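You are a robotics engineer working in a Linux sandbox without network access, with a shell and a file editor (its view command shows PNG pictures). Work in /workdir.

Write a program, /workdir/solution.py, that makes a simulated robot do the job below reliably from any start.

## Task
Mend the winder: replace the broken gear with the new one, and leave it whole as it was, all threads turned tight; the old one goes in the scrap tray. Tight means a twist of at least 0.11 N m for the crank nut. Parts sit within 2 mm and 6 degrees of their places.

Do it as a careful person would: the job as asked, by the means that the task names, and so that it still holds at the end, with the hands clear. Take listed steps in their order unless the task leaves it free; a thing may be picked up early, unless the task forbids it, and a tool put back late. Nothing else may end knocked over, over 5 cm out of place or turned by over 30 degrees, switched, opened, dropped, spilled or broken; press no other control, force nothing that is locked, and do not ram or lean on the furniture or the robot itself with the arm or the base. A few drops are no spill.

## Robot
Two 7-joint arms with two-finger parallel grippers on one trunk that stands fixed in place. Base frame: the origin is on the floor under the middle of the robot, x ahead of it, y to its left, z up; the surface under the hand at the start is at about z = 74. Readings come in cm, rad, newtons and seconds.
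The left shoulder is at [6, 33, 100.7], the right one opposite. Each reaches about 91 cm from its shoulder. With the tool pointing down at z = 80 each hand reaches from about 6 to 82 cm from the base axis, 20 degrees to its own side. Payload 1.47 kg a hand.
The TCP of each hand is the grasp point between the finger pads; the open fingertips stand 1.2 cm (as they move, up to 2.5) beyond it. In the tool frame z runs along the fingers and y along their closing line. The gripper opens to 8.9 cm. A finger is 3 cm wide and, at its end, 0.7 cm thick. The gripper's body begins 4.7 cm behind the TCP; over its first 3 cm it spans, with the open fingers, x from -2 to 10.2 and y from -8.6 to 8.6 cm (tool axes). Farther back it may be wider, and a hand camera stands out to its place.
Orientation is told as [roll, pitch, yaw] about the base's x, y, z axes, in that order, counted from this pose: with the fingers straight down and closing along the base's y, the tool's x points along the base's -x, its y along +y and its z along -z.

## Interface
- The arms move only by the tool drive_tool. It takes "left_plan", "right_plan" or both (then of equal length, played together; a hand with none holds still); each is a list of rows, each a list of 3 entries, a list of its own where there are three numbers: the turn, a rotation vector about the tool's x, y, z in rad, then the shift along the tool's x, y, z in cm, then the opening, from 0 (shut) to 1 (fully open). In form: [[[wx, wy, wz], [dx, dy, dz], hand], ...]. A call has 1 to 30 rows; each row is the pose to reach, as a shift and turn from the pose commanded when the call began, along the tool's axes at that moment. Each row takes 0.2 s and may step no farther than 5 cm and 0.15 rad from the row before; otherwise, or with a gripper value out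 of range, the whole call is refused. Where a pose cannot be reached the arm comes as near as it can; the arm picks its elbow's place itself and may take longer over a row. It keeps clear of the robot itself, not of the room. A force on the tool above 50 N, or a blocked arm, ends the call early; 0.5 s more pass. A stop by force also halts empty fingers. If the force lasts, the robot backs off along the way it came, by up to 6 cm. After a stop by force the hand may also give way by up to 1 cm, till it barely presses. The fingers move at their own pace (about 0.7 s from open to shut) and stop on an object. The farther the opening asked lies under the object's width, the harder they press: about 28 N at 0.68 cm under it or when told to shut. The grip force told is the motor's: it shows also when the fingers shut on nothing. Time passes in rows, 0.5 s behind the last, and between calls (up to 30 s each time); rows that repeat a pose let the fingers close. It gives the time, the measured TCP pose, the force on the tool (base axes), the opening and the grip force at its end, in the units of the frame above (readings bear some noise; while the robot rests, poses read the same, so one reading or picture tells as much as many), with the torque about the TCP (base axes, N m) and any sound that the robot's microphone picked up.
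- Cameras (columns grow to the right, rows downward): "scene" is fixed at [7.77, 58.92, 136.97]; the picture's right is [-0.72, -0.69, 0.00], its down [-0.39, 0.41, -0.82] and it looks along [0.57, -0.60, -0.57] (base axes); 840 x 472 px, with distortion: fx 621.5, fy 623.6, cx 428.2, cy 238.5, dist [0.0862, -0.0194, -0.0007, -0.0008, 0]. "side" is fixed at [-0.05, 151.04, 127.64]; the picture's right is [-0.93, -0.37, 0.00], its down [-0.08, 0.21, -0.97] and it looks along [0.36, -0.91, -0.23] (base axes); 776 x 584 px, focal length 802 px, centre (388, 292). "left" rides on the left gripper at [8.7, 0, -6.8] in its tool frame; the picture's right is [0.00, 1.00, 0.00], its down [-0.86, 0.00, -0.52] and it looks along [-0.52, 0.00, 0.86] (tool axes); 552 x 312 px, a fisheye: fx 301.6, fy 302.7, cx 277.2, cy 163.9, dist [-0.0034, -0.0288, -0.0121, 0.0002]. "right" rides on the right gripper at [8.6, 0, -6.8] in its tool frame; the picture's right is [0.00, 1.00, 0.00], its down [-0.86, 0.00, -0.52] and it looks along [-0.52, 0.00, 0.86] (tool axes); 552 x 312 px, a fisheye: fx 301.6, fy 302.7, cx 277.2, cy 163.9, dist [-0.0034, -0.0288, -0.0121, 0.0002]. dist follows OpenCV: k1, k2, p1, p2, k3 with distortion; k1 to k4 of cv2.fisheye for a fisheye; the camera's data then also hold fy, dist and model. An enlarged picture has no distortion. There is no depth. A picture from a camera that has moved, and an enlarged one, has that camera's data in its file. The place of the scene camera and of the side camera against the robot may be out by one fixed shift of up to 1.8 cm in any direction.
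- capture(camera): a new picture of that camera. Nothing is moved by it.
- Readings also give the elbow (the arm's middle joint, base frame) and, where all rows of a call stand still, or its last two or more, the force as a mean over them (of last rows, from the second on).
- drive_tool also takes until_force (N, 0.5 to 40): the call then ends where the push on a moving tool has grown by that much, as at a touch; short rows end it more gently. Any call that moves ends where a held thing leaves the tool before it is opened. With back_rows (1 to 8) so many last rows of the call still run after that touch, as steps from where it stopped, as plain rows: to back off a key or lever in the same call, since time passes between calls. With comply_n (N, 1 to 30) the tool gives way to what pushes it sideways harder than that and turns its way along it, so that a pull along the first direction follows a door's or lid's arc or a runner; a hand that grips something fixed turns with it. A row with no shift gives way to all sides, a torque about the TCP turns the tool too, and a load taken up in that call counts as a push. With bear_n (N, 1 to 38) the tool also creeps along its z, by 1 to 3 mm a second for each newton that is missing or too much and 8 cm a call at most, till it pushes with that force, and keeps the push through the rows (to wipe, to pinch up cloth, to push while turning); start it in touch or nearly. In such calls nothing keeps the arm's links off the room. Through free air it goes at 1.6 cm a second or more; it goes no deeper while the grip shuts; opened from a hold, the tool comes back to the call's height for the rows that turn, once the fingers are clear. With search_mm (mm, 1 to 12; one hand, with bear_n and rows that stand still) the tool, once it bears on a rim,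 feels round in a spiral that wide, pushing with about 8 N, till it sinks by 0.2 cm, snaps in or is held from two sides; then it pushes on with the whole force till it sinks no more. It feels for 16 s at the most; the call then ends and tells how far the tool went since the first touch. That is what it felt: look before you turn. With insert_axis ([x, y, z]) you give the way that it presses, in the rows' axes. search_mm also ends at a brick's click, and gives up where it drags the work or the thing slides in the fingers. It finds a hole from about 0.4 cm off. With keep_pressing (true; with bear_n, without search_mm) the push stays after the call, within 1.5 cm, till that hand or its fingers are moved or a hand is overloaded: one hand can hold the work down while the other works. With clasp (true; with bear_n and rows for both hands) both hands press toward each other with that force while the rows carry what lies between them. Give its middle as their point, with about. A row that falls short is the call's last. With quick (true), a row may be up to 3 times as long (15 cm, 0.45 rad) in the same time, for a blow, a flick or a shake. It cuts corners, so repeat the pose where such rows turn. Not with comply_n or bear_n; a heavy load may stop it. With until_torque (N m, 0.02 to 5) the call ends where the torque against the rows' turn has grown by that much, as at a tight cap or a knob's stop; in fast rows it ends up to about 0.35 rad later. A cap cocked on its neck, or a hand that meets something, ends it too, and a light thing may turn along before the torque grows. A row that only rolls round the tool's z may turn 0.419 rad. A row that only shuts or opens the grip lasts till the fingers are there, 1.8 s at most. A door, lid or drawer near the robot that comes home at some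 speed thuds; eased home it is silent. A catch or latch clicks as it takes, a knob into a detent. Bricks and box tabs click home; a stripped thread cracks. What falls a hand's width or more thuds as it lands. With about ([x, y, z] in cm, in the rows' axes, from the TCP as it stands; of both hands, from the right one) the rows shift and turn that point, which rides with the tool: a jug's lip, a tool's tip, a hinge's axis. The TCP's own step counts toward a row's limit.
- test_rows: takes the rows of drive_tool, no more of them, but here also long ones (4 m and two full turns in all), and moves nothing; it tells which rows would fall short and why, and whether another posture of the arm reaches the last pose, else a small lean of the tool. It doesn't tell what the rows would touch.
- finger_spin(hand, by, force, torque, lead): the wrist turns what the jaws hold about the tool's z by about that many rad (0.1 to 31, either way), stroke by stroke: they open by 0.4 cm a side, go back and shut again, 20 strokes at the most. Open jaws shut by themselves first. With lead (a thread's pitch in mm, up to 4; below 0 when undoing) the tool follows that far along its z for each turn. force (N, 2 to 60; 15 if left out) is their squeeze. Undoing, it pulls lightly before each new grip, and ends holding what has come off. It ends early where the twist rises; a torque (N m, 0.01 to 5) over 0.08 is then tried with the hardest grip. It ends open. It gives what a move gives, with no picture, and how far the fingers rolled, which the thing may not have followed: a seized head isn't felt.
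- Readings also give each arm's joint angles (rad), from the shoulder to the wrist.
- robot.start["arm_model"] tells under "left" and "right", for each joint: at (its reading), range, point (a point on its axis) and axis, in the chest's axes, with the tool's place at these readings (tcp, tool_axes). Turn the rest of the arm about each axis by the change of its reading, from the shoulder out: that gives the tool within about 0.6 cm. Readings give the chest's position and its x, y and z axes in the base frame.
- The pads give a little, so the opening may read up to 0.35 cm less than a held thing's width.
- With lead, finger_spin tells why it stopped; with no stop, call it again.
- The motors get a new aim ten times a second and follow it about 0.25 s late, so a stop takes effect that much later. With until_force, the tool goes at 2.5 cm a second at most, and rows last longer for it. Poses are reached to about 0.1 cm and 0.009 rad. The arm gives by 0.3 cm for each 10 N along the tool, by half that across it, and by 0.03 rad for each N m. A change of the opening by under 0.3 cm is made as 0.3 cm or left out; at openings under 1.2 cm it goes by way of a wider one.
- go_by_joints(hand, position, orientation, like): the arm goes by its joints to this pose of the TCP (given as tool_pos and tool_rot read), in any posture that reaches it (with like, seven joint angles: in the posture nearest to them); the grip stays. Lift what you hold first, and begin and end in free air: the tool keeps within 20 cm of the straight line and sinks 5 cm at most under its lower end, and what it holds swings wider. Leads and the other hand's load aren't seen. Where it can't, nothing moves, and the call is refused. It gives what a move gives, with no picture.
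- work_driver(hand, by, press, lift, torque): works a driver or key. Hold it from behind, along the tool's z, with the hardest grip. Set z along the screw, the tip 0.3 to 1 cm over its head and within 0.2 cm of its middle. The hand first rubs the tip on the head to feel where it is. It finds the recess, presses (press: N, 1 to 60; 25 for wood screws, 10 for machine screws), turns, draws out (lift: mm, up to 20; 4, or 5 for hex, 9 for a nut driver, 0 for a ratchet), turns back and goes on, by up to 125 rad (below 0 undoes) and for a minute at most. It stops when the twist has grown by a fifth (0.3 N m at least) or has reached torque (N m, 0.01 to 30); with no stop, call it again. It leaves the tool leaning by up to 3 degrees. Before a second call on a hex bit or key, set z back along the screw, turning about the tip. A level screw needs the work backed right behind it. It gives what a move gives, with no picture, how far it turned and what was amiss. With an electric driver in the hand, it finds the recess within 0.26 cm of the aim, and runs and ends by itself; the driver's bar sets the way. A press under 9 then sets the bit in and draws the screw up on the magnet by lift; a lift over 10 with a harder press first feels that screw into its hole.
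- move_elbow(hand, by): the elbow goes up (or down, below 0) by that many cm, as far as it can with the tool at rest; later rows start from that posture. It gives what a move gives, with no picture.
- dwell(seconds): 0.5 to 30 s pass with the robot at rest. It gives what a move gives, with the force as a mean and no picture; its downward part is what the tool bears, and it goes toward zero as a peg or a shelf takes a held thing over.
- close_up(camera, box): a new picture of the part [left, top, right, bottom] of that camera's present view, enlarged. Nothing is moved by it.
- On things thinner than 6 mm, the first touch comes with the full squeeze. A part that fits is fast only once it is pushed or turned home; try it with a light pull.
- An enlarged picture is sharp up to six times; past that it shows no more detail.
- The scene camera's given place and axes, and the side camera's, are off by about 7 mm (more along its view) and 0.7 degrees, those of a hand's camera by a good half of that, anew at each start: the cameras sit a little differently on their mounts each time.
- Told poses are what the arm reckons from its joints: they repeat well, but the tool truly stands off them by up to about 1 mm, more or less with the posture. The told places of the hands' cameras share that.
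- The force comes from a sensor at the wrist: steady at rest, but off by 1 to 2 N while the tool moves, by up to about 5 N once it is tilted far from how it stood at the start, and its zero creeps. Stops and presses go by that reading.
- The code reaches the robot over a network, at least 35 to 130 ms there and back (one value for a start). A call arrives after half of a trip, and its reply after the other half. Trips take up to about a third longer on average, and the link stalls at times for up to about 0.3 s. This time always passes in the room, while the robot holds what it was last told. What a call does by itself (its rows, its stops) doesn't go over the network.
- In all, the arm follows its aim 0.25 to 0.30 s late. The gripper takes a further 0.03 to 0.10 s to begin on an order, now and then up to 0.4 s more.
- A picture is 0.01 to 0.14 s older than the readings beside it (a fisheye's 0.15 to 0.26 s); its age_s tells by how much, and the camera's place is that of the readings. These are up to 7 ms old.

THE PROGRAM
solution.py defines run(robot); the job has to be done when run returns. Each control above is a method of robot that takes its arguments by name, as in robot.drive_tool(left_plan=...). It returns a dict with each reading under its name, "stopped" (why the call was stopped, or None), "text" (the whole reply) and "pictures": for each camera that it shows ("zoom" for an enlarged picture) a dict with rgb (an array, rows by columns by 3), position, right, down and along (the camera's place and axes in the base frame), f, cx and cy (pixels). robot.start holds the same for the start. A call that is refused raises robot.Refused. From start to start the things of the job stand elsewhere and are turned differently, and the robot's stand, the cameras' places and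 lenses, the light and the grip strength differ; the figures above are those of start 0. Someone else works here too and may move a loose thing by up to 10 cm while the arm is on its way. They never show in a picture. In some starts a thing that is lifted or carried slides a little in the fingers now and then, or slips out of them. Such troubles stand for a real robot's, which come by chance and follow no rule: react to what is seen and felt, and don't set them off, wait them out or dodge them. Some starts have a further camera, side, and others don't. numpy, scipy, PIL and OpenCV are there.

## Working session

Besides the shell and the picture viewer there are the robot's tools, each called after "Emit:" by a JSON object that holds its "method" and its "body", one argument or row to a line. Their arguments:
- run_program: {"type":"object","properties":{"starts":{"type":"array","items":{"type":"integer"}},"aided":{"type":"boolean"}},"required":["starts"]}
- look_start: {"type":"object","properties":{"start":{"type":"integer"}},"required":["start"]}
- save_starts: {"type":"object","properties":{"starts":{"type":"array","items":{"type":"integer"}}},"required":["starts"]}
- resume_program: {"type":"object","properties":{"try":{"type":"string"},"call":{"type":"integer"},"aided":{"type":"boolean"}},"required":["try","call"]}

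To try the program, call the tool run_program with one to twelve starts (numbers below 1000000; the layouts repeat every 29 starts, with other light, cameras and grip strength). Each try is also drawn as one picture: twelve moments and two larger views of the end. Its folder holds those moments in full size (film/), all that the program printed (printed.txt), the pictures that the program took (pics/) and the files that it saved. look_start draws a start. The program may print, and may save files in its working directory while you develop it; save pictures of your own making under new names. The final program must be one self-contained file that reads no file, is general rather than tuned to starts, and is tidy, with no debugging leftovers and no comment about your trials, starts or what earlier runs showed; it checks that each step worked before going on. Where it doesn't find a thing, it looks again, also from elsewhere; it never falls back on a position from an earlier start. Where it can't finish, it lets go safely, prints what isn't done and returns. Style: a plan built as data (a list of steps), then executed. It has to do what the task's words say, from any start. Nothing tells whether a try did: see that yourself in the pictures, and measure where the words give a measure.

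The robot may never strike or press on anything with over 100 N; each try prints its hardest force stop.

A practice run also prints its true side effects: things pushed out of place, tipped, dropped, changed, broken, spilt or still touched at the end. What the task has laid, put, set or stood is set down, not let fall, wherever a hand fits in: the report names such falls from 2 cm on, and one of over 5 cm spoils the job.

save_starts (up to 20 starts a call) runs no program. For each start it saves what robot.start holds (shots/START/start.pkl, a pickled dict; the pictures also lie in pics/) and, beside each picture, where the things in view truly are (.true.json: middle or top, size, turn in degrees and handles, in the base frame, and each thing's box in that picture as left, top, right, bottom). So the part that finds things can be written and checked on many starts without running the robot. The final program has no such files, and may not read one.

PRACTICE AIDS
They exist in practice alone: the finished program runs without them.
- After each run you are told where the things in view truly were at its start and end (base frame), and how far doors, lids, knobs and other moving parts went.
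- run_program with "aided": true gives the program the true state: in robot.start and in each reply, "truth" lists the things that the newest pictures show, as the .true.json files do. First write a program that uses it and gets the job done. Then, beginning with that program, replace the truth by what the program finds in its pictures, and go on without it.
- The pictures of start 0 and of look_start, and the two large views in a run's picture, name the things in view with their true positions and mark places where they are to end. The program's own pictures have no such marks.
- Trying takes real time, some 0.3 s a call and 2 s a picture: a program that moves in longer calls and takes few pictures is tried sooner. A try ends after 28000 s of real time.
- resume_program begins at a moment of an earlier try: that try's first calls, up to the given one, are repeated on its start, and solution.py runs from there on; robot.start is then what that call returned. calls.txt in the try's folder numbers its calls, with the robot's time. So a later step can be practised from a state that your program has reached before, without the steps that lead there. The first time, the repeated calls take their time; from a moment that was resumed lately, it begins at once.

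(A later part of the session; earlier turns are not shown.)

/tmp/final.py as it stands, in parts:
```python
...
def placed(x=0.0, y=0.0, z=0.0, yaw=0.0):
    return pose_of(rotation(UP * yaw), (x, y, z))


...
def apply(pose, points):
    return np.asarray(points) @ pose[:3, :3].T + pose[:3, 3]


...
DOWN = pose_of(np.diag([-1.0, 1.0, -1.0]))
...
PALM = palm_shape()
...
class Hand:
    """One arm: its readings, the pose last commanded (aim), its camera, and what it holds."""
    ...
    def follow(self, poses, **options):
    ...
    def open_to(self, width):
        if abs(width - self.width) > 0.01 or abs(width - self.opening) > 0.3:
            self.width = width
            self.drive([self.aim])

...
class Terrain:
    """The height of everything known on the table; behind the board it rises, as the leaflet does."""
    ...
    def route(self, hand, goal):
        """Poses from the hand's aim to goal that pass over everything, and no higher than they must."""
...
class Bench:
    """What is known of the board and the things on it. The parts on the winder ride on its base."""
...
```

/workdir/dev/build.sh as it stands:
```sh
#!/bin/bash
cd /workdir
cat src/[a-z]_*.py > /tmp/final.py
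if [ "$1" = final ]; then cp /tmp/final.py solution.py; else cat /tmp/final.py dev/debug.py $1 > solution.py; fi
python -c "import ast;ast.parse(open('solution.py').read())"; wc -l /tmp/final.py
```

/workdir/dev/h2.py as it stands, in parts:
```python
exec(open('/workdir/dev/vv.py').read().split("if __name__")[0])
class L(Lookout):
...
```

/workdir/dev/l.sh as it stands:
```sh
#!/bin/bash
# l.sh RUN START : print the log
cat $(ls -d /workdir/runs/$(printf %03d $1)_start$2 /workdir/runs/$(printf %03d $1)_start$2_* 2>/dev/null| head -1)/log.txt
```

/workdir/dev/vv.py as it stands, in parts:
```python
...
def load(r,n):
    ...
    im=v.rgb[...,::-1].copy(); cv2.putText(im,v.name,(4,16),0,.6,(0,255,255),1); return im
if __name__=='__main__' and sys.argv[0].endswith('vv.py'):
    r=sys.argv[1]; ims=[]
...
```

```bash
cd /workdir; cat > dev/s.sh <<'E'
#!/bin/bash
# s.sh RUN START FROM_CALL TO_CALL [WIDTH]: the log between two calls, shortened
dev/l.sh $1 $2 | awk -v a=$3 -v b=$4 '{n=substr($0,2,3)+0} n>=a && n<=b' | sed -E 's/^\[ *([0-9]+) +[0-9]+\] */\1 /; s/ T \[[^]]*\]//; s/; the commanded pose now lies.*//; s/changed by as much as was asked/touch/; s/until_force/uf/; s/ drive / /' | cut -c1-${5:-170}
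E
chmod +x dev/s.sh; for s in 9 10 12 15 16; do echo "== $s"; dev/l.sh 26 $s | grep -E "TROUBLE|FORCED" | awk '!s[$4$5$6$7$8$9]++' | cut -c1-90; done; dev/s.sh 26 9 284 292 | grep -v "^[0-9]* \. "; echo; dev/s.sh 26 15 40 66 | grep -E "sight|stand|uf|TROU|= cone| 1  ->"
```

```text
== 9
[ 31    91]    FORCED DROP cone 8
[ 31    91]    TROUBLE the cone slipped out of the left hand
[ 91   382]    FORCED DROP guard 14
[ 91   382]    TROUBLE the guard slipped out of the left hand
[138   500]    FORCED DROP new gear 6
[138   500]    TROUBLE the new gear slipped out of the right hand
[155   539]    FORCED DROP new gear 9
[193   622]    FORCED DROP guard 11
[193   622]    TROUBLE the guard slipped out of the left hand
== 10
[ 29    89]     TROUBLE no hand can look there
[189   688]    FORCED DROP nut 20
[189   688]    TROUBLE the nut slipped out of the left hand
[206   729]    FORCED DROP nut 12
[217   755]   TROUBLE the left arm fell short
[281   844]    FORCED DROP crank 0
[281   844]    TROUBLE the crank slipped out of the right hand
[318   956]    FORCED DROP guard 0
[318   956]    TROUBLE the guard slipped out of the left hand
[372  1093]    FORCED DROP new gear 15
[372  1093]    TROUBLE the new gear slipped out of the right hand
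[498  1398]   TROUBLE the crank does not go home
[499  1399]    TROUBLE there is no room for the crank
== 12
[ 29    91]    FORCED DROP cone 13
[ 29    91]    TROUBLE the cone slipped out of the left hand
[ 70   355]    FORCED DROP crank 3
[ 70   355]    TROUBLE the crank slipped out of the left hand
[121   478]   FORCED DROP broken gear 4
[121   478]   TROUBLE the broken gear slipped out of the left hand
[169   571]    FORCED DROP new gear 10
[169   571]    TROUBLE the new gear slipped out of the right hand
[209   665]    FORCED DROP guard 15
[209   665]    TROUBLE the guard slipped out of the left hand
[226   734]   TROUBLE the fingers met something above the crank
== 15
[ 46   135]    FORCED DROP cone 7
[ 46   135]    TROUBLE the cone slipped out of the left hand
[ 61   170]   TROUBLE the fingers did not close on the cone
[105   244]   TROUBLE the fingers did not close on the cone
== 16
[ 52   314]    FORCED DROP nut 1
[ 52   314]    TROUBLE the nut slipped out of the left hand
[ 87   415]    FORCED DROP crank 19
[ 87   415]    TROUBLE the crank slipped out of the left hand
[191   660]    FORCED DROP guard 11
[191   660]    TROUBLE the guard slipped out of the left hand
[208   728]    FORCED DROP guard 3
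287 fit winder v[64, 65] (False,) score 0.61 n1976 flat [58.70 6.72 74.86] y-66.3 t0.0 | err [0.03 0.01 0.05] dyaw -0.3 tilt 0 0.9s
287 fit cone v[64, 65] (False,) score 0.64 n506 free [54.90 15.47 78.68] y113.3 t0.0 | err [ 0.   -0.03  0.13] dyaw 12.3 tilt 0 0.2s
287 = cone [54.90 15.47 78.68] y113.3 t0.0 seat [0.06 0.05 0.  ] | err [ 0.   -0.03  0.13] dyaw 12.3 tilt 0
287 carry_out  crank
287 review crank
287 = crank [58.73 6.78 78.58] y-65.4 t3.8 seat [ 0.06 -0.06  0.07] | err [-0.02  0.   -0.11] dyaw 1.6 tilt 4
287 review cone
287 = cone [54.90 15.47 78.68] y113.3 t0.0 seat [0.06 0.05 0.  ] | err [ 0.   -0.03  0.13] dyaw 12.3 tilt 0
287 review crank
291 fit winder v[66, 67] (False,) score 0.73 n2133 flat [58.72 6.71 74.82] y-66.1 t0.1 | err [ 0.04 -0.    0.02] dyaw -0.1 tilt 0 0.9s
291 fit crank v[66, 67] (False,) score 0.57 n529 free [58.76 6.72 78.61] y-66.8 t6.1 | err [ 0.01 -0.14 -0.15] dyaw 0.2 tilt 4 0.3s
291 = crank [58.76 6.72 78.61] y-66.8 t6.1 seat [0.04 0.01 0.11] | err [ 0.01 -0.14 -0.15] dyaw 0.2 tilt 4
291 withdraw left
292 withdraw right

42 . l 1  -> [63.25, 12.44, 90.2] [0.002, 0.002, 2.944] F [-0.2, -0.2, 0.2] o 6.02 J [0.1, 0.5, 0.3, 0.3]  
43 . l 11 {'uf': 5} -> [63.27, 12.44, 86.65] [0.002, 0.002, 2.944] F [0.0, -0.5, -0.1] o 6.02 J [0.1, 0.6, 0.3, 0.3]  
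44 . l 1  -> [63.28, 12.45, 86.69] [0.002, 0.002, 2.944] F [0.1, -0.4, 0.4] o 3.55 J [0.1, 0.6, 0.3, 0.3]  
45 . l 6 {'uf': 9} -> [63.28, 12.36, 88.87] [0.002, 0.002, 2.944] F [0.2, -0.1, -0.6] o 3.55 J [0.1, 0.6, 0.3, 0.3]  
46 TROUBLE the cone slipped out of the left hand
47 . l 1  -> [52.57, 8.14, 87.06] [0.002, 0.0, 2.944] F [-0.1, -0.2, -0.2] o 6.05 J [0.2, 0.3, 0.4, 0.4]  
50 . l 1  -> [58.27, 7.09, 93.36] [0.002, 0.0, 2.944] F [-0.1, 0.1, -0.1] o 8.83 J [0.1, 0.4, 0.4, 0.4]  
51 sight cone v[16] [52.53  8.16 76.18] 5s 0.43 [47.07 11.09 76.58] y71.5 t44.9 | err [ 5.47 -1.33  3.24] dyaw -4.5 tilt 106 next 0.44/t50 0.47/t76 0.38/t62 0.37/t59 0.35
55 fit in sightings v[17, 18] score 0.32 n771 [47.42 10.82 76.46] y84.2 t33.9
55 fit in sightings v[17, 18] score 0.32 n775 [47.38 10.84 76.44] y74.5 t34.0
55 fit in sightings v[17, 18] score 0.45 n644 [45.94 11.27 77.11] y75.5 t76.3
55 sight cone v[17, 18] [49.94 10.71 79.63] 8s 0.45 [45.94 11.27 77.11] y75.5 t76.3 | err [ 5.59 -1.33  1.54] dyaw -0.5 tilt 106 next 0.32/t34 0.32/t34
55 = cone [45.94 11.28 77.11] y75.4 t76.2 seat [17.41 -1.65  1.33] | err [ 5.6  -1.33  1.54] dyaw -0.6 tilt 106
55 = cone [45.94 11.28 77.11] y75.4 t76.2 seat [17.41 -1.65  1.33] | err [ 5.6  -1.33  1.54] dyaw -0.6 tilt 106
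55 stand_up cone
56 . l 1  -> [51.12, 13.16, 91.82] [-0.002, 0.002, -2.028] F [0.2, -0.5, -0.1] o 6.05 J [0.2, 0.1, 0.3, 1.6]  
59 . l 1  -> [51.69, 9.75, 83.3] [-0.002, -0.103, 2.878] F [0.1, -0.4, -0.1] o 6.05 J [0.1, 0.4, 0.4, 0.3]  
60 . l 10 {'uf': 5} -> [51.35, 9.84, 79.86] [-0.002, -0.103, 2.878] F [0.1, -0.3, -0.2] o 6.05 J [0.1, 0.5, 0.4, 0.3]  
61 . l 1  -> [51.35, 9.83, 79.87] [-0.002, -0.103, 2.878] F [0.0, -0.2, -0.1] o 2.62 J [0.1, 0.5, 0.4, 0.3]  
61 TROUBLE the fingers did not close on the cone
62 . l 1  -> [51.35, 9.83, 79.87] [-0.002, -0.103, 2.878] F [0.0, -0.2, -0.1] o 6.05 J [0.1, 0.5, 0.4, 0.3]  
```

```bash
cd /workdir; python dev/vv.py 26.15 4 340 o16 17 o18 o19
```

```text
(no output)
```

View /tmp/a.png

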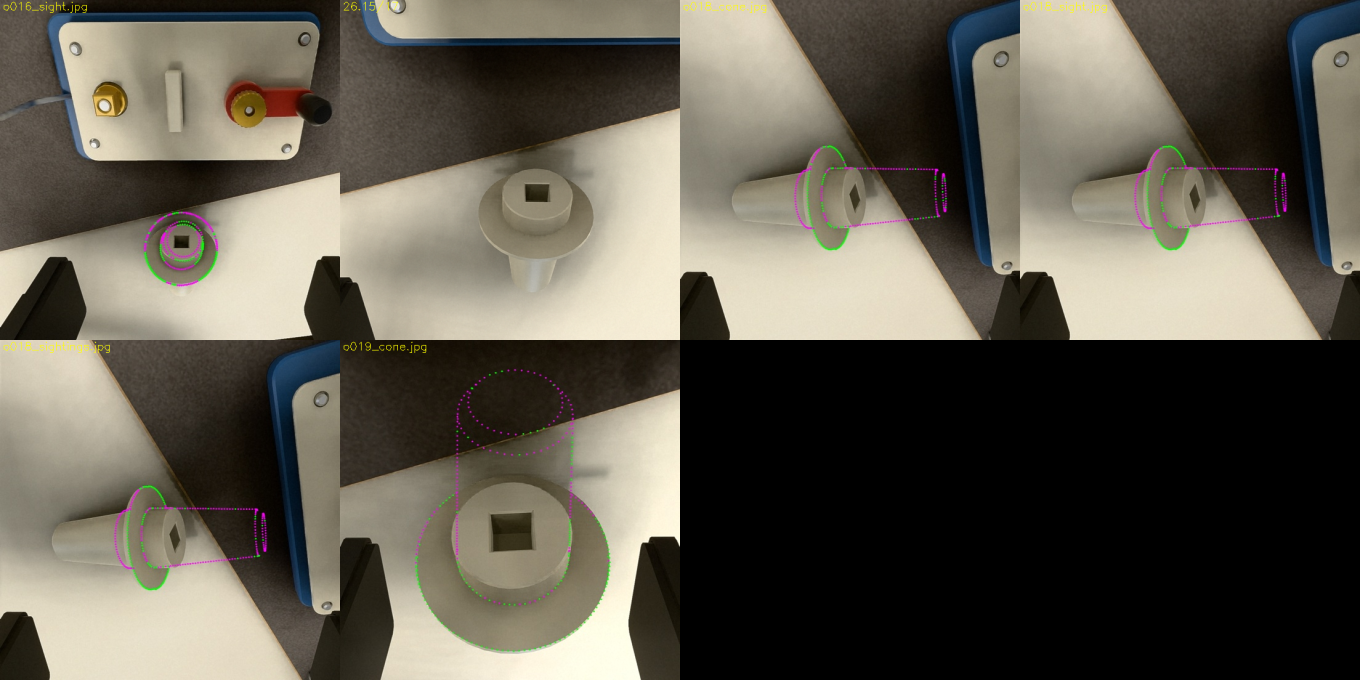

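```bash
cd /workdir; dev/s.sh 26 12 219 300 150 | grep -E "TROU|^[0-9]+ = |uf|approach|review|sight " | head -24; echo; dev/s.sh 26 16 208 290 150 | grep -E "TROU|^[0-9]+ = (crank|nut)" | head -4;  dev/s.sh 26 16 80 110 150 | grep -E "^[0-9]+ = (crank|nut)"; echo; dev/s.sh 26 10 209 232 190 | grep -E "TROU|^[0-9]+ = |^[0-9]+ \. |stand" | head -16
```

```text
226 . r 10 {'uf': 5} -> [65.58, -6.95, 81.35] [0.007, 0.002, -1.74] F [-0.3, -0.2, 2.2] o 3.6 J [0.2, 0.8, 0.3, -0.8] row 4: F touch
226 TROUBLE the fingers met something above the crank
227 review crank
231 = crank [65.80 -3.86 74.89] y-77.2 t0.0 seat [11.6  -3.74  0.  ] | err [-0.03  0.08  0.12] dyaw -0.2 tilt 0
231 = crank [65.80 -3.86 74.89] y-77.2 t0.0 seat [11.6  -3.74  0.  ] | err [-0.03  0.08  0.12] dyaw -0.2 tilt 0
231 approach right crank 
235 . r 10 {'uf': 5} -> [66.47, -6.87, 77.62] [-0.002, -0.002, -1.349] F [-0.6, -0.4, -0.1] o 3.55 J [0.1, 0.9, 0.4, -1.2]  
237 . r 3 {'uf': 9} -> [66.44, -6.89, 78.66] [-0.002, -0.002, -1.349] F [-0.7, -0.3, -0.3] o 1.8 J [0.1, 0.9, 0.4, -1.2]  
239 = crank [58.12 4.88 82.08] y-118.7 t0.1 seat [0.2  3.42 0.  ] | err [ 0.01 -0.01  0.01] dyaw 0.3 tilt 0
240 . r 27 {'uf': 3} -> [56.74, 2.24, 82.79] [-0.005, -0.003, -2.07] F [-0.4, -0.7, 0.1] o 1.8 J [0.4, 0.7, 0.3, -0.3] row 16: F touch
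242 . r 3 {'uf': 3} -> [56.67, 2.18, 81.4] [0.0, 0.0, -2.059] F [-0.5, -0.3, 0.5] o 1.8 J [0.4, 0.7, 0.3, -0.3] row 3: F touch
245 = crank [58.08 4.82 78.57] y-118.1 t0.2 seat [ 0.26 -0.09  0.  ] | err [-0.02  0.02 -0.  ] dyaw -0.1 tilt 4
245 review crank
254 = crank [58.15 4.83 78.72] y-119.0 t5.1 seat [0.25 0.06 0.09] | err [-0.12 -0.07  0.01] dyaw -1.0 tilt 4
254 = crank [58.15 4.83 78.72] y-119.0 t5.1 seat [0.25 0.06 0.09] | err [-0.12 -0.07  0.01] dyaw -1.0 tilt 4
254 approach right crank 
258 . r 10 {'uf': 5} -> [56.61, 1.98, 81.29] [-0.007, 0.065, -2.068] F [-0.8, 0.1, 0.1] o 3.55 J [0.3, 0.7, 0.3, -0.3]  
260 . r 9 {'uf': 9} -> [56.64, 2.03, 84.82] [-0.007, 0.065, -2.068] F [-0.8, -0.2, 0.2] o 1.8 J [0.3, 0.6, 0.4, -0.3]  
262 = crank [58.16 5.09 82.17] y-118.3 t0.1 seat [0.03 3.51 0.  ] | err [-0.05 -0.1   0.  ] dyaw 0.7 tilt 0
263 . r 27 {'uf': 3} -> [56.72, 2.41, 82.83] [0.003, 0.001, -2.07] F [-1.0, 0.3, 0.6] o 1.8 J [0.4, 0.7, 0.3, -0.3] row 17: F touch
265 . r 3 {'uf': 3} -> [56.58, 2.15, 81.42] [0.005, 0.007, -2.079] F [-0.8, -0.6, 0.9] o 1.8 J [0.3, 0.7, 0.3, -0.3] row 3: F touch
268 = crank [58.08 4.82 78.59] y-119.0 t0.4 seat [ 0.29 -0.07  0.01] | err [-0.05  0.03  0.01] dyaw 0.0 tilt 4
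268 review crank
273 = crank [58.17 4.91 78.71] y-119.4 t4.4 seat [0.14 0.07 0.08] | err [-0.09  0.02  0.01] dyaw -0.4 tilt 4

208 TROUBLE the guard slipped out of the left hand
250 = crank [47.97 20.76 74.69] y42.2 t0.0 seat [11.71 -3.79  0.  ] | err [ 0.03  0.   -0.08] dyaw -0.8 tilt 0
254 = crank [47.99 20.79 74.72] y42.3 t0.0 seat [11.69 -3.77  0.  ] | err [ 0.04  0.03 -0.05] dyaw -0.7 tilt 0
254 = crank [47.99 20.79 74.72] y42.3 t0.0 seat [11.69 -3.77  0.  ] | err [ 0.04  0.03 -0.05] dyaw -0.7 tilt 0
96 = crank [47.97 20.76 74.69] y42.2 t0.0 seat [12.01 -3.79  0.  ] | err [ 0.03  0.   -0.08] dyaw -0.8 tilt 0
96 = crank [47.97 20.76 74.69] y42.2 t0.0 seat [12.01 -3.79  0.  ] | err [ 0.03  0.   -0.08] dyaw -0.8 tilt 0

209 . l 8  -> [57.76, 28.11, 93.01] [-0.005, 0.0, -2.365] F [0.1, 0.7, -0.6] o 3.57 J [-0.2, 0.9, 0.7, -2.0]  
210 . l 1  -> [57.76, 28.08, 92.99] [-0.005, 0.0, -2.367] F [-0.2, 0.1, -1.0] o 8.89 J [-0.2, 0.9, 0.7, -2.0]  
212 . l 5  -> [56.05, 25.8, 85.12] [0.002, 0.0, -2.365] F [0.0, 0.1, -0.1] o 8.89 J [-0.2, 0.9, 0.7, -1.8]  
214 . l 13  -> [54.49, 26.16, 85.15] [0.004, 0.002, -1.058] F [0.2, 0.0, -0.4] o 8.89 J [-0.2, 0.7, 0.5, -0.6]  
215 = nut [55.06 24.99 74.55] y-0.0 t0.0 seat [10.34 -5.32  0.  ] | err [ 0.06 -0.01 -0.25] dyaw 32.0 tilt 0
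215 = nut [55.06 24.99 74.55] y-0.0 t0.0 seat [10.34 -5.32  0.  ] | err [ 0.06 -0.01 -0.25] dyaw 32.0 tilt 0
215 = crank [61.35 16.78 78.30] y-102.2 t0.0 seat [0. 0. 0.] | err [-0.01  0.12 -0.27] dyaw -0.2 tilt 4
216 . l 1  -> [54.49, 26.15, 85.15] [0.004, 0.002, -1.059] F [0.0, 0.2, -0.2] o 3.64 J [-0.2, 0.7, 0.5, -0.6]  
217 . l 9  -> [59.77, 15.38, 85.73] [0.0, 0.004, -1.682] F [0.3, 0.6, -0.5] o 3.64 J [0.2, 1.3, 0.7, -1.2]  
217 TROUBLE the left arm fell short
218 . l 1  -> [59.83, 15.45, 85.81] [0.0, 0.005, -1.682] F [0.1, 0.3, -0.3] o 3.64 J [0.2, 1.3, 0.7, -1.2]  
219 . l 7  -> [59.77, 15.42, 87.37] [0.005, -0.004, -1.684] F [0.0, 0.6, -0.3] o 3.64 J [0.1, 1.3, 1.2, -1.1]  
221 . l 14  -> [59.72, 15.44, 88.11] [0.007, -0.002, -1.695] F [0.1, 0.3, -0.5] o 3.64 J [0.2, 1.3, 1.2, -1.1]  
222 = crank [61.36 16.75 78.11] y-102.3 t4.0 seat [ 0.07 -0.19  0.07] | err [-0.01 -0.06 -0.58] dyaw -0.3 tilt 4
223 . l 22  -> [59.66, 15.18, 87.78] [0.009, -0.009, -2.157] F [0.0, 0.4, -0.6] o 3.64 J [0.1, 1.3, 1.2, -1.6]  
223 TROUBLE the left arm fell short
```

View /workdir/runs/026_start16/film.png

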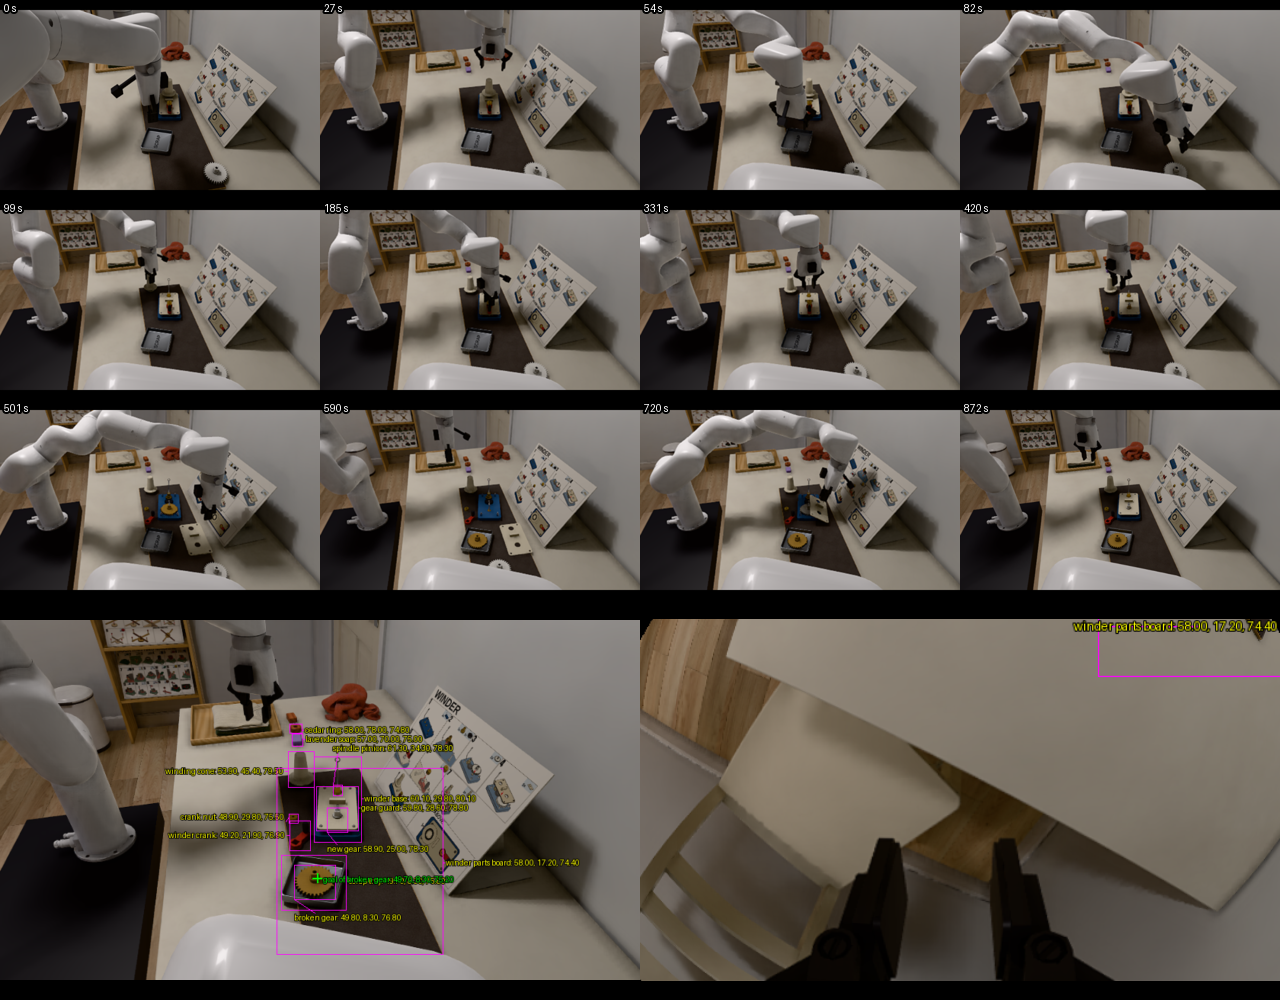

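```bash
cd /workdir; dev/s.sh 26 12 273 330 150 | grep -E "TROU|^[0-9]+ = |uf|finge" | head -14; echo; dev/l.sh 26 10 | grep -E "mount|calibrate" | cut -c1-100;  dev/s.sh 26 10 20 34 150 | grep -E "TROU|^[0-9]+ = |^[0-9]+ \. |hunt|sight "; grep -E "^ *217\b" runs/026_start10/calls.txt | cut -c1-200; dev/l.sh 26 10 | grep -E "^\[217" | head -1 | cut -c130-400;  dev/s.sh 26 10 470 500 170 | grep -E "TROU|^[0-9]+ = |^[0-9]+ \. " | head -14
```

```text
273 = crank [58.17 4.91 78.71] y-119.4 t4.4 seat [0.14 0.07 0.08] | err [-0.09  0.02  0.01] dyaw -0.4 tilt 4
273 = nut [68.21 2.02 74.89] y10.5 t0.0 seat [10.54 -5.31  0.  ] | err [ 0.01 -0.18  0.09] dyaw 7.5 tilt 0
281 . l 10 {'uf': 5} -> [68.18, 2.26, 77.61] [-0.005, -0.002, -1.914] F [0.3, 0.1, 0.4] o 3.4 J [0.4, 1.0, 0.2, 1.8]  
283 . l 3 {'uf': 9} -> [68.17, 2.2, 78.64] [0.0, 0.002, -1.913] F [0.7, 0.3, 0.0] o 2.04 J [0.4, 1.0, 0.2, 1.8]  
285 = nut [58.03 5.04 82.13] y1.2 t0.2 seat [0.24 1.88 0.  ] | err [ 0.03 -0.06  0.03] dyaw 7.2 tilt 0
286 . l 16 {'uf': 2.5} -> [58.16, 4.9, 83.92] [-0.002, 0.003, -2.074] F [1.2, -0.4, 0.8] o 2.04 J [0.2, 0.6, 0.3, 1.7] row 10: F touch
287 . l finge  {'by': 12.566370614359172, 'force': 25, 'lead': 1.0, 'torque': 0.2} -> [57.99, 4.93, 83.82] [0.002, -0.002, 2.457] F [0.4, 0.0, 0.8] o 
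289 . l finge  {'by': 12.566370614359172, 'force': 25, 'lead': 1.0, 'torque': 0.2} -> [58.07, 4.88, 83.82] [0.002, -0.002, 2.457] F [0.7, 0.2, 0.6] o 
291 . l finge  {'by': 12.566370614359172, 'force': 25, 'lead': 1.0, 'torque': 0.2} -> [58.18, 4.76, 83.82] [0.002, -0.002, 2.457] F [0.4, 0.3, 0.3] o 
293 . l finge  {'by': 12.566370614359172, 'force': 25, 'lead': 1.0, 'torque': 0.2} -> [58.12, 4.87, 83.83] [0.0, 0.007, 2.457] F [0.6, 0.0, 0.4] o 0.0
295 . l finge  {'by': 12.566370614359172, 'force': 25, 'lead': 1.0, 'torque': 0.2} -> [58.08, 4.76, 83.81] [-0.005, -0.005, 2.457] F [0.6, 0.1, 0.4] o
297 . l finge  {'by': 12.566370614359172, 'force': 25, 'lead': 1.0, 'torque': 0.2} -> [58.12, 4.87, 83.83] [0.002, -0.002, 2.458] F [0.8, -0.1, 0.3] o
299 . l finge  {'by': 12.566370614359172, 'force': 25, 'lead': 1.0, 'torque': 0.2} -> [58.16, 4.83, 83.81] [0.0, 0.007, 2.457] F [0.9, 0.2, 0.3] o 0.0
303 = nut [58.12 4.82 80.24] y-119.2 t0.0 seat [0. 0. 0.] | err [ 1.02 -5.08  1.94] dyaw 38.8 tilt 180

[  5    16]    calibrate left winder
[ 13    45]     fit in calibrate v[2, 3, 4, 5] score 0.71 n5588 [61.29 16.74 74.55] y-102.2 t0.1
[ 13    45]    = mount [ 0.31 -0.27 -0.35] [-0.17 -0.4   0.12]
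[ 50   147]     calibrate right new gear
[ 58   168]     = mount [0. 0. 0.] [0. 0. 0.]
[ 88   245]     calibrate right new gear
[ 96   265]      fit in calibrate v[37, 38, 39, 40] score 0.85 n2233 [72.00 -24.69 74.56] y-21.1 t8.
[ 96   265]     = mount [-0.27  0.17  0.43] [0.16 0.01 0.12]
20 . l 13  -> [58.75, 30.53, 92.98] [0.002, -0.005, 2.354] F [-0.2, 0.4, -0.3] o 8.89 J [-0.0, 0.2, 0.1, -0.7]  
21 sight new gear v[8] [54.68 34.64 75.75] 1s 0.07 [46.29 26.29 74.44] y1.6 t7.5 | err [-25.55  51.33  -0.13] dyaw 22.6 tilt 8 next 
22 . l 3  -> [56.6, 32.5, 92.97] [0.002, 0.0, 2.356] F [-0.2, 0.4, -0.2] o 8.89 J [-0.0, 0.2, 0.0, -0.8]  
23 sight new gear v[9] [52.64 36.68 75.75] 1s 0.08 [46.37 31.53 74.52] y1.2 t4.6 | err [-25.51  56.49  -0.05] dyaw 22.2 tilt 8 next 
24 . l 8  -> [57.02, 14.52, 92.97] [0.002, 0.0, 2.358] F [-0.1, 0.2, -0.4] o 8.89 J [0.2, 0.3, 0.2, -0.4]  
25 sight new gear v[10] [52.93 18.68 75.75] 4s 0.15 [61.23 14.24 79.88] y-7.3 t50.2 | err [-11.06  37.92   4.73] dyaw 13.7 tilt 8 next 0.14/t45 0.15/t
26 . l 9  -> [73.45, 31.99, 93.04] [0.002, -0.002, 2.094] F [-0.3, 0.1, -0.3] o 8.89 J [-0.0, 0.8, 0.1, -1.0]  
27 sight new gear v[11] [70.63 36.97 75.75] 3s 0.24 [66.28 37.99 74.37] y7.5 t6.6 | err [-5.59 62.75 -0.2 ] dyaw 28.5 tilt 8 next 0.24/t1 0.23/t50 0.2
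28 . l 13  -> [37.46, 31.32, 92.91] [0.0, -0.002, 2.094] F [0.2, 0.2, -0.5] o 8.89 J [-0.1, -0.5, 0.1, -1.1]  
29 sight new gear v[12] [34.64 36.38 75.75] 2s 0.52 [25.79 39.38 77.76] y-96.3 t51.4 | err [-47.49  64.32   2.59] dyaw 14.7 tilt 8 next 0.10/t29 0.09/
29 TROUBLE no hand can look there
30 . l 10  -> [55.14, 49.63, 93.01] [0.002, -0.002, 2.094] F [0.0, 0.3, -0.3] o 8.89 J [-0.2, 0.2, -0.1, -1.4]  
31 sight new gear v[13] [52.34 54.67 75.75] 2s 0.61 [58.34 65.20 78.05] y-173.4 t42.8 | err [-13.51  91.2    3.05] dyaw 27.6 tilt 8 next 0.52/t43 0.11
32 . l 7  -> [59.44, 63.47, 90.1] [0.002, -0.002, 2.094] F [-0.2, 0.1, -0.3] o 8.89 J [-0.4, 0.6, -0.1, -1.6]  
34 . l 13  -> [60.7, 66.04, 90.11] [-0.003, 0.005, -2.88] F [0.0, 0.4, -0.5] o 8.89 J [-0.3, 0.7, -0.3, -0.4]  
217 755.1 s drive_tool
1.3, 0.7, -1.2]  
470 . r 1  -> [60.32, 13.21, 81.42] [-0.021, 0.192, -1.812] F [0.3, -0.2, -0.1] o 1.75 J [0.4, 1.0, 0.4, -0.6]  
471 . r 9 {'uf': 9} -> [60.31, 13.16, 84.89] [-0.019, 0.192, -1.812] F [0.5, -0.5, -0.5] o 1.75 J [0.4, 0.9, 0.4, -0.6]  
472 . r 3  -> [60.36, 13.31, 84.85] [-0.004, 0.202, -1.817] F [0.2, -0.4, -0.5] o 1.75 J [0.4, 0.9, 0.4, -0.5]  
473 = crank [61.25 16.80 82.04] y-104.9 t0.3 seat [0.18 3.48 0.02] | err [0.02 0.04 0.07] dyaw 0.1 tilt 4
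474 . r 27 {'uf': 3} -> [60.41, 13.36, 82.78] [-0.004, 0.202, -1.817] F [-0.1, -0.8, 0.8] o 1.75 J [0.4, 0.9, 0.4, -0.5] row 16: F touch
475 . r 1 {'bear_n': 5, 'search_mm': 2, 'insert_axis': [-0.2005016497331742, 0.0018985963501688726, 0.9796915248108333]} -> [60.29, 13.07, 81.72] [-0.003, 0.23, -1.799] F
476 . r 7 {'uf': 3} -> [60.29, 13.07, 81.72] [-0.003, 0.23, -1.799] F [0.0, -0.1, 0.4] o 1.75 J [0.4, 0.9, 0.4, -0.6] row 3: F touch
477 . r 1 {'bear_n': 5, 'search_mm': 2, 'insert_axis': [-0.2279775235351884, 0.0029209948035193306, 0.9736620135098832]} -> [60.19, 13.02, 81.59] [0.005, 0.243, -1.8] F [
478 . r 6 {'uf': 3} -> [60.19, 13.03, 81.59] [0.007, 0.243, -1.799] F [0.7, 0.8, 0.5] o 1.75 J [0.4, 0.9, 0.4, -0.6] row 3: F touch
479 . r 8 {'uf': 9} -> [60.23, 13.04, 84.75] [0.007, 0.243, -1.799] F [-0.2, -0.5, -0.2] o 1.75 J [0.4, 0.9, 0.4, -0.6]  
480 . r 4  -> [60.24, 13.15, 84.9] [0.016, 0.203, -1.798] F [0.1, -0.6, 0.0] o 1.75 J [0.4, 0.9, 0.4, -0.6]  
481 = crank [61.14 16.69 82.16] y-104.0 t0.9 seat [0.18 3.63 0.01] | err [-0.01  0.04  0.08] dyaw -0.0 tilt 4
482 . r 28 {'uf': 3} -> [60.25, 13.12, 82.94] [0.016, 0.201, -1.798] F [-0.3, -1.3, 0.1] o 1.75 J [0.4, 0.9, 0.4, -0.6] row 16: F touch
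483 . r 1 {'bear_n': 5, 'search_mm': 2, 'insert_axis': [-0.19895469066277563, -0.013079286206523821, 0.9799214067136242]} -> [59.74, 12.47, 82.7] [0.019, 0.21, -1.824] F 
```

```bash
cd /workdir; cat > /tmp/x.py <<'E'
def run(robot):
    h = Hand(robot, "left"); sc = robot.start["pictures"]["scene"]
    eye, along = np.array(sc["position"]), np.array(sc["along"])
    az = math.atan2(along[1], along[0]); ims = []
    for k, (dyaw, w) in enumerate([(math.pi, 8.88), (math.pi, 3.4), (math.pi / 2, 3.4)]):
        goal = placed(52, 18, 100, az + dyaw) @ DOWN
        h.follow(Terrain(Bench().board, []).route(h, goal)); h.open_to(w)
        P = apply(h.pose, PALM.cloud); R = np.column_stack([sc["right"], sc["down"], sc["along"]])
        L = (apply(h.pose, [(0, 0, -9)]) - eye) @ R; c = L[0, :2] / L[0, 2] * sc["f"] + (sc["cx"], sc["cy"])
        p = robot.close_up(camera="scene", box=[int(c[0] - 130), int(max(c[1] - 130, 0)), int(c[0] + 130), int(max(c[1] - 130, 0) + 260)])["pictures"]["zoom"]
        _pickle.dump(dict(p=p, tool=h.pose, w=h.opening), open(f"g{k}.pkl", "wb"))
E
dev/build.sh /tmp/x.py
```

```text
1707 /tmp/final.py
```

Emit:
{"method": "run_program", "body": {
  "starts": [0],
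  "aided": true
}}

```text
start 0: the program ran to its end; ended at 15 s after 8 calls; force stops 0; side effects: none; picture: runs/027_start0/film.png
truly, at the start (base frame, cm): winder base middle [60.4, 18.5, 80.1], turned -119.0 degrees; new gear middle [64.1, -11.7, 76.4], turned -112.0 degrees; gear guard middle [59.8, 17.5, 78.8], turned -119.0 degrees; winder crank middle [57.0, 12.6, 80.7], turned -119.0 degrees; winding cone middle [62.6, 22.5, 83.3], turned -119.0 degrees; crank nut middle [57.9, 14.2, 80.9], turned -119.0 degrees; broken gear middle [57.9, 14.2, 78.3], turned -119.0 degrees; scrap tray top [52.2, -2.5, 75.2], turned -4.0 degrees; scrap tray middle [52.2, -2.5, 75.8], turned -94.0 degrees; winder parts board middle [58.9, 18.3, 74.4], turned -94.0 degrees
truly, at the end (base frame, cm): winder base middle [60.4, 18.5, 80.1], turned -119.0 degrees; new gear middle [64.1, -11.7, 76.4], turned -112.0 degrees; gear guard middle [59.8, 17.5, 78.8], turned -119.0 degrees; winder crank middle [57.0, 12.6, 80.7], turned -119.0 degrees; winding cone middle [62.6, 22.5, 83.3], turned -119.0 degrees; crank nut middle [57.9, 14.2, 80.9], turned -119.0 degrees; broken gear middle [57.9, 14.2, 78.3], turned -119.0 degrees; scrap tray top [52.2, -2.5, 75.2], turned -4.0 degrees; winder parts board middle [58.9, 18.3, 74.4], turned -94.0 degrees; scrap tray middle [52.2, -2.5, 75.8], turned -94.0 degrees; winder leaflet middle [86.0, 17.3, 87.3], turned -94.0 degrees
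```

```bash
cd /workdir; cat > /tmp/g.py <<'E'
exec(open("/workdir/dev/vv.py").read().split("if __name__")[0])
ims=[]
for k in range(3):
    d=pickle.load(open(f'runs/027_start0/g{k}.pkl','rb')); p=d['p']; R=np.column_stack([p['right'],p['down'],p['along']])
    a,z=np.meshgrid(np.arange(-12,12,.05),np.arange(-24,5,.05))
    P=np.dstack([0*a,a,z]) if k<2 else np.dstack([a+2,0*a,z])
    L=(apply(d['tool'],P)-p['position'])@R; q=L[...,:2]/L[...,2:]*p['f']+(p['cx'],p['cy'])
    im=cv2.remap(np.asarray(p['rgb'])[...,::-1].copy(),q.astype(np.float32),None,cv2.INTER_CUBIC); im=(255*(im/255)**.6).astype(np.uint8)
    for i in range(0,480,40): im[::4,i]=(0,255,0); cv2.putText(im,str(i//20-12+2*(k==2)),(i,575),0,.4,(0,0,255))
    for i in range(0,580,40): im[i,::4]=(0,255,0); cv2.putText(im,str(i//20-24),(0,i),0,.4,(0,0,255))
    ims.append(im)
cv2.imwrite('/tmp/a.png',np.hstack(ims))
E
python /tmp/g.py
```

```text
(no output)
```

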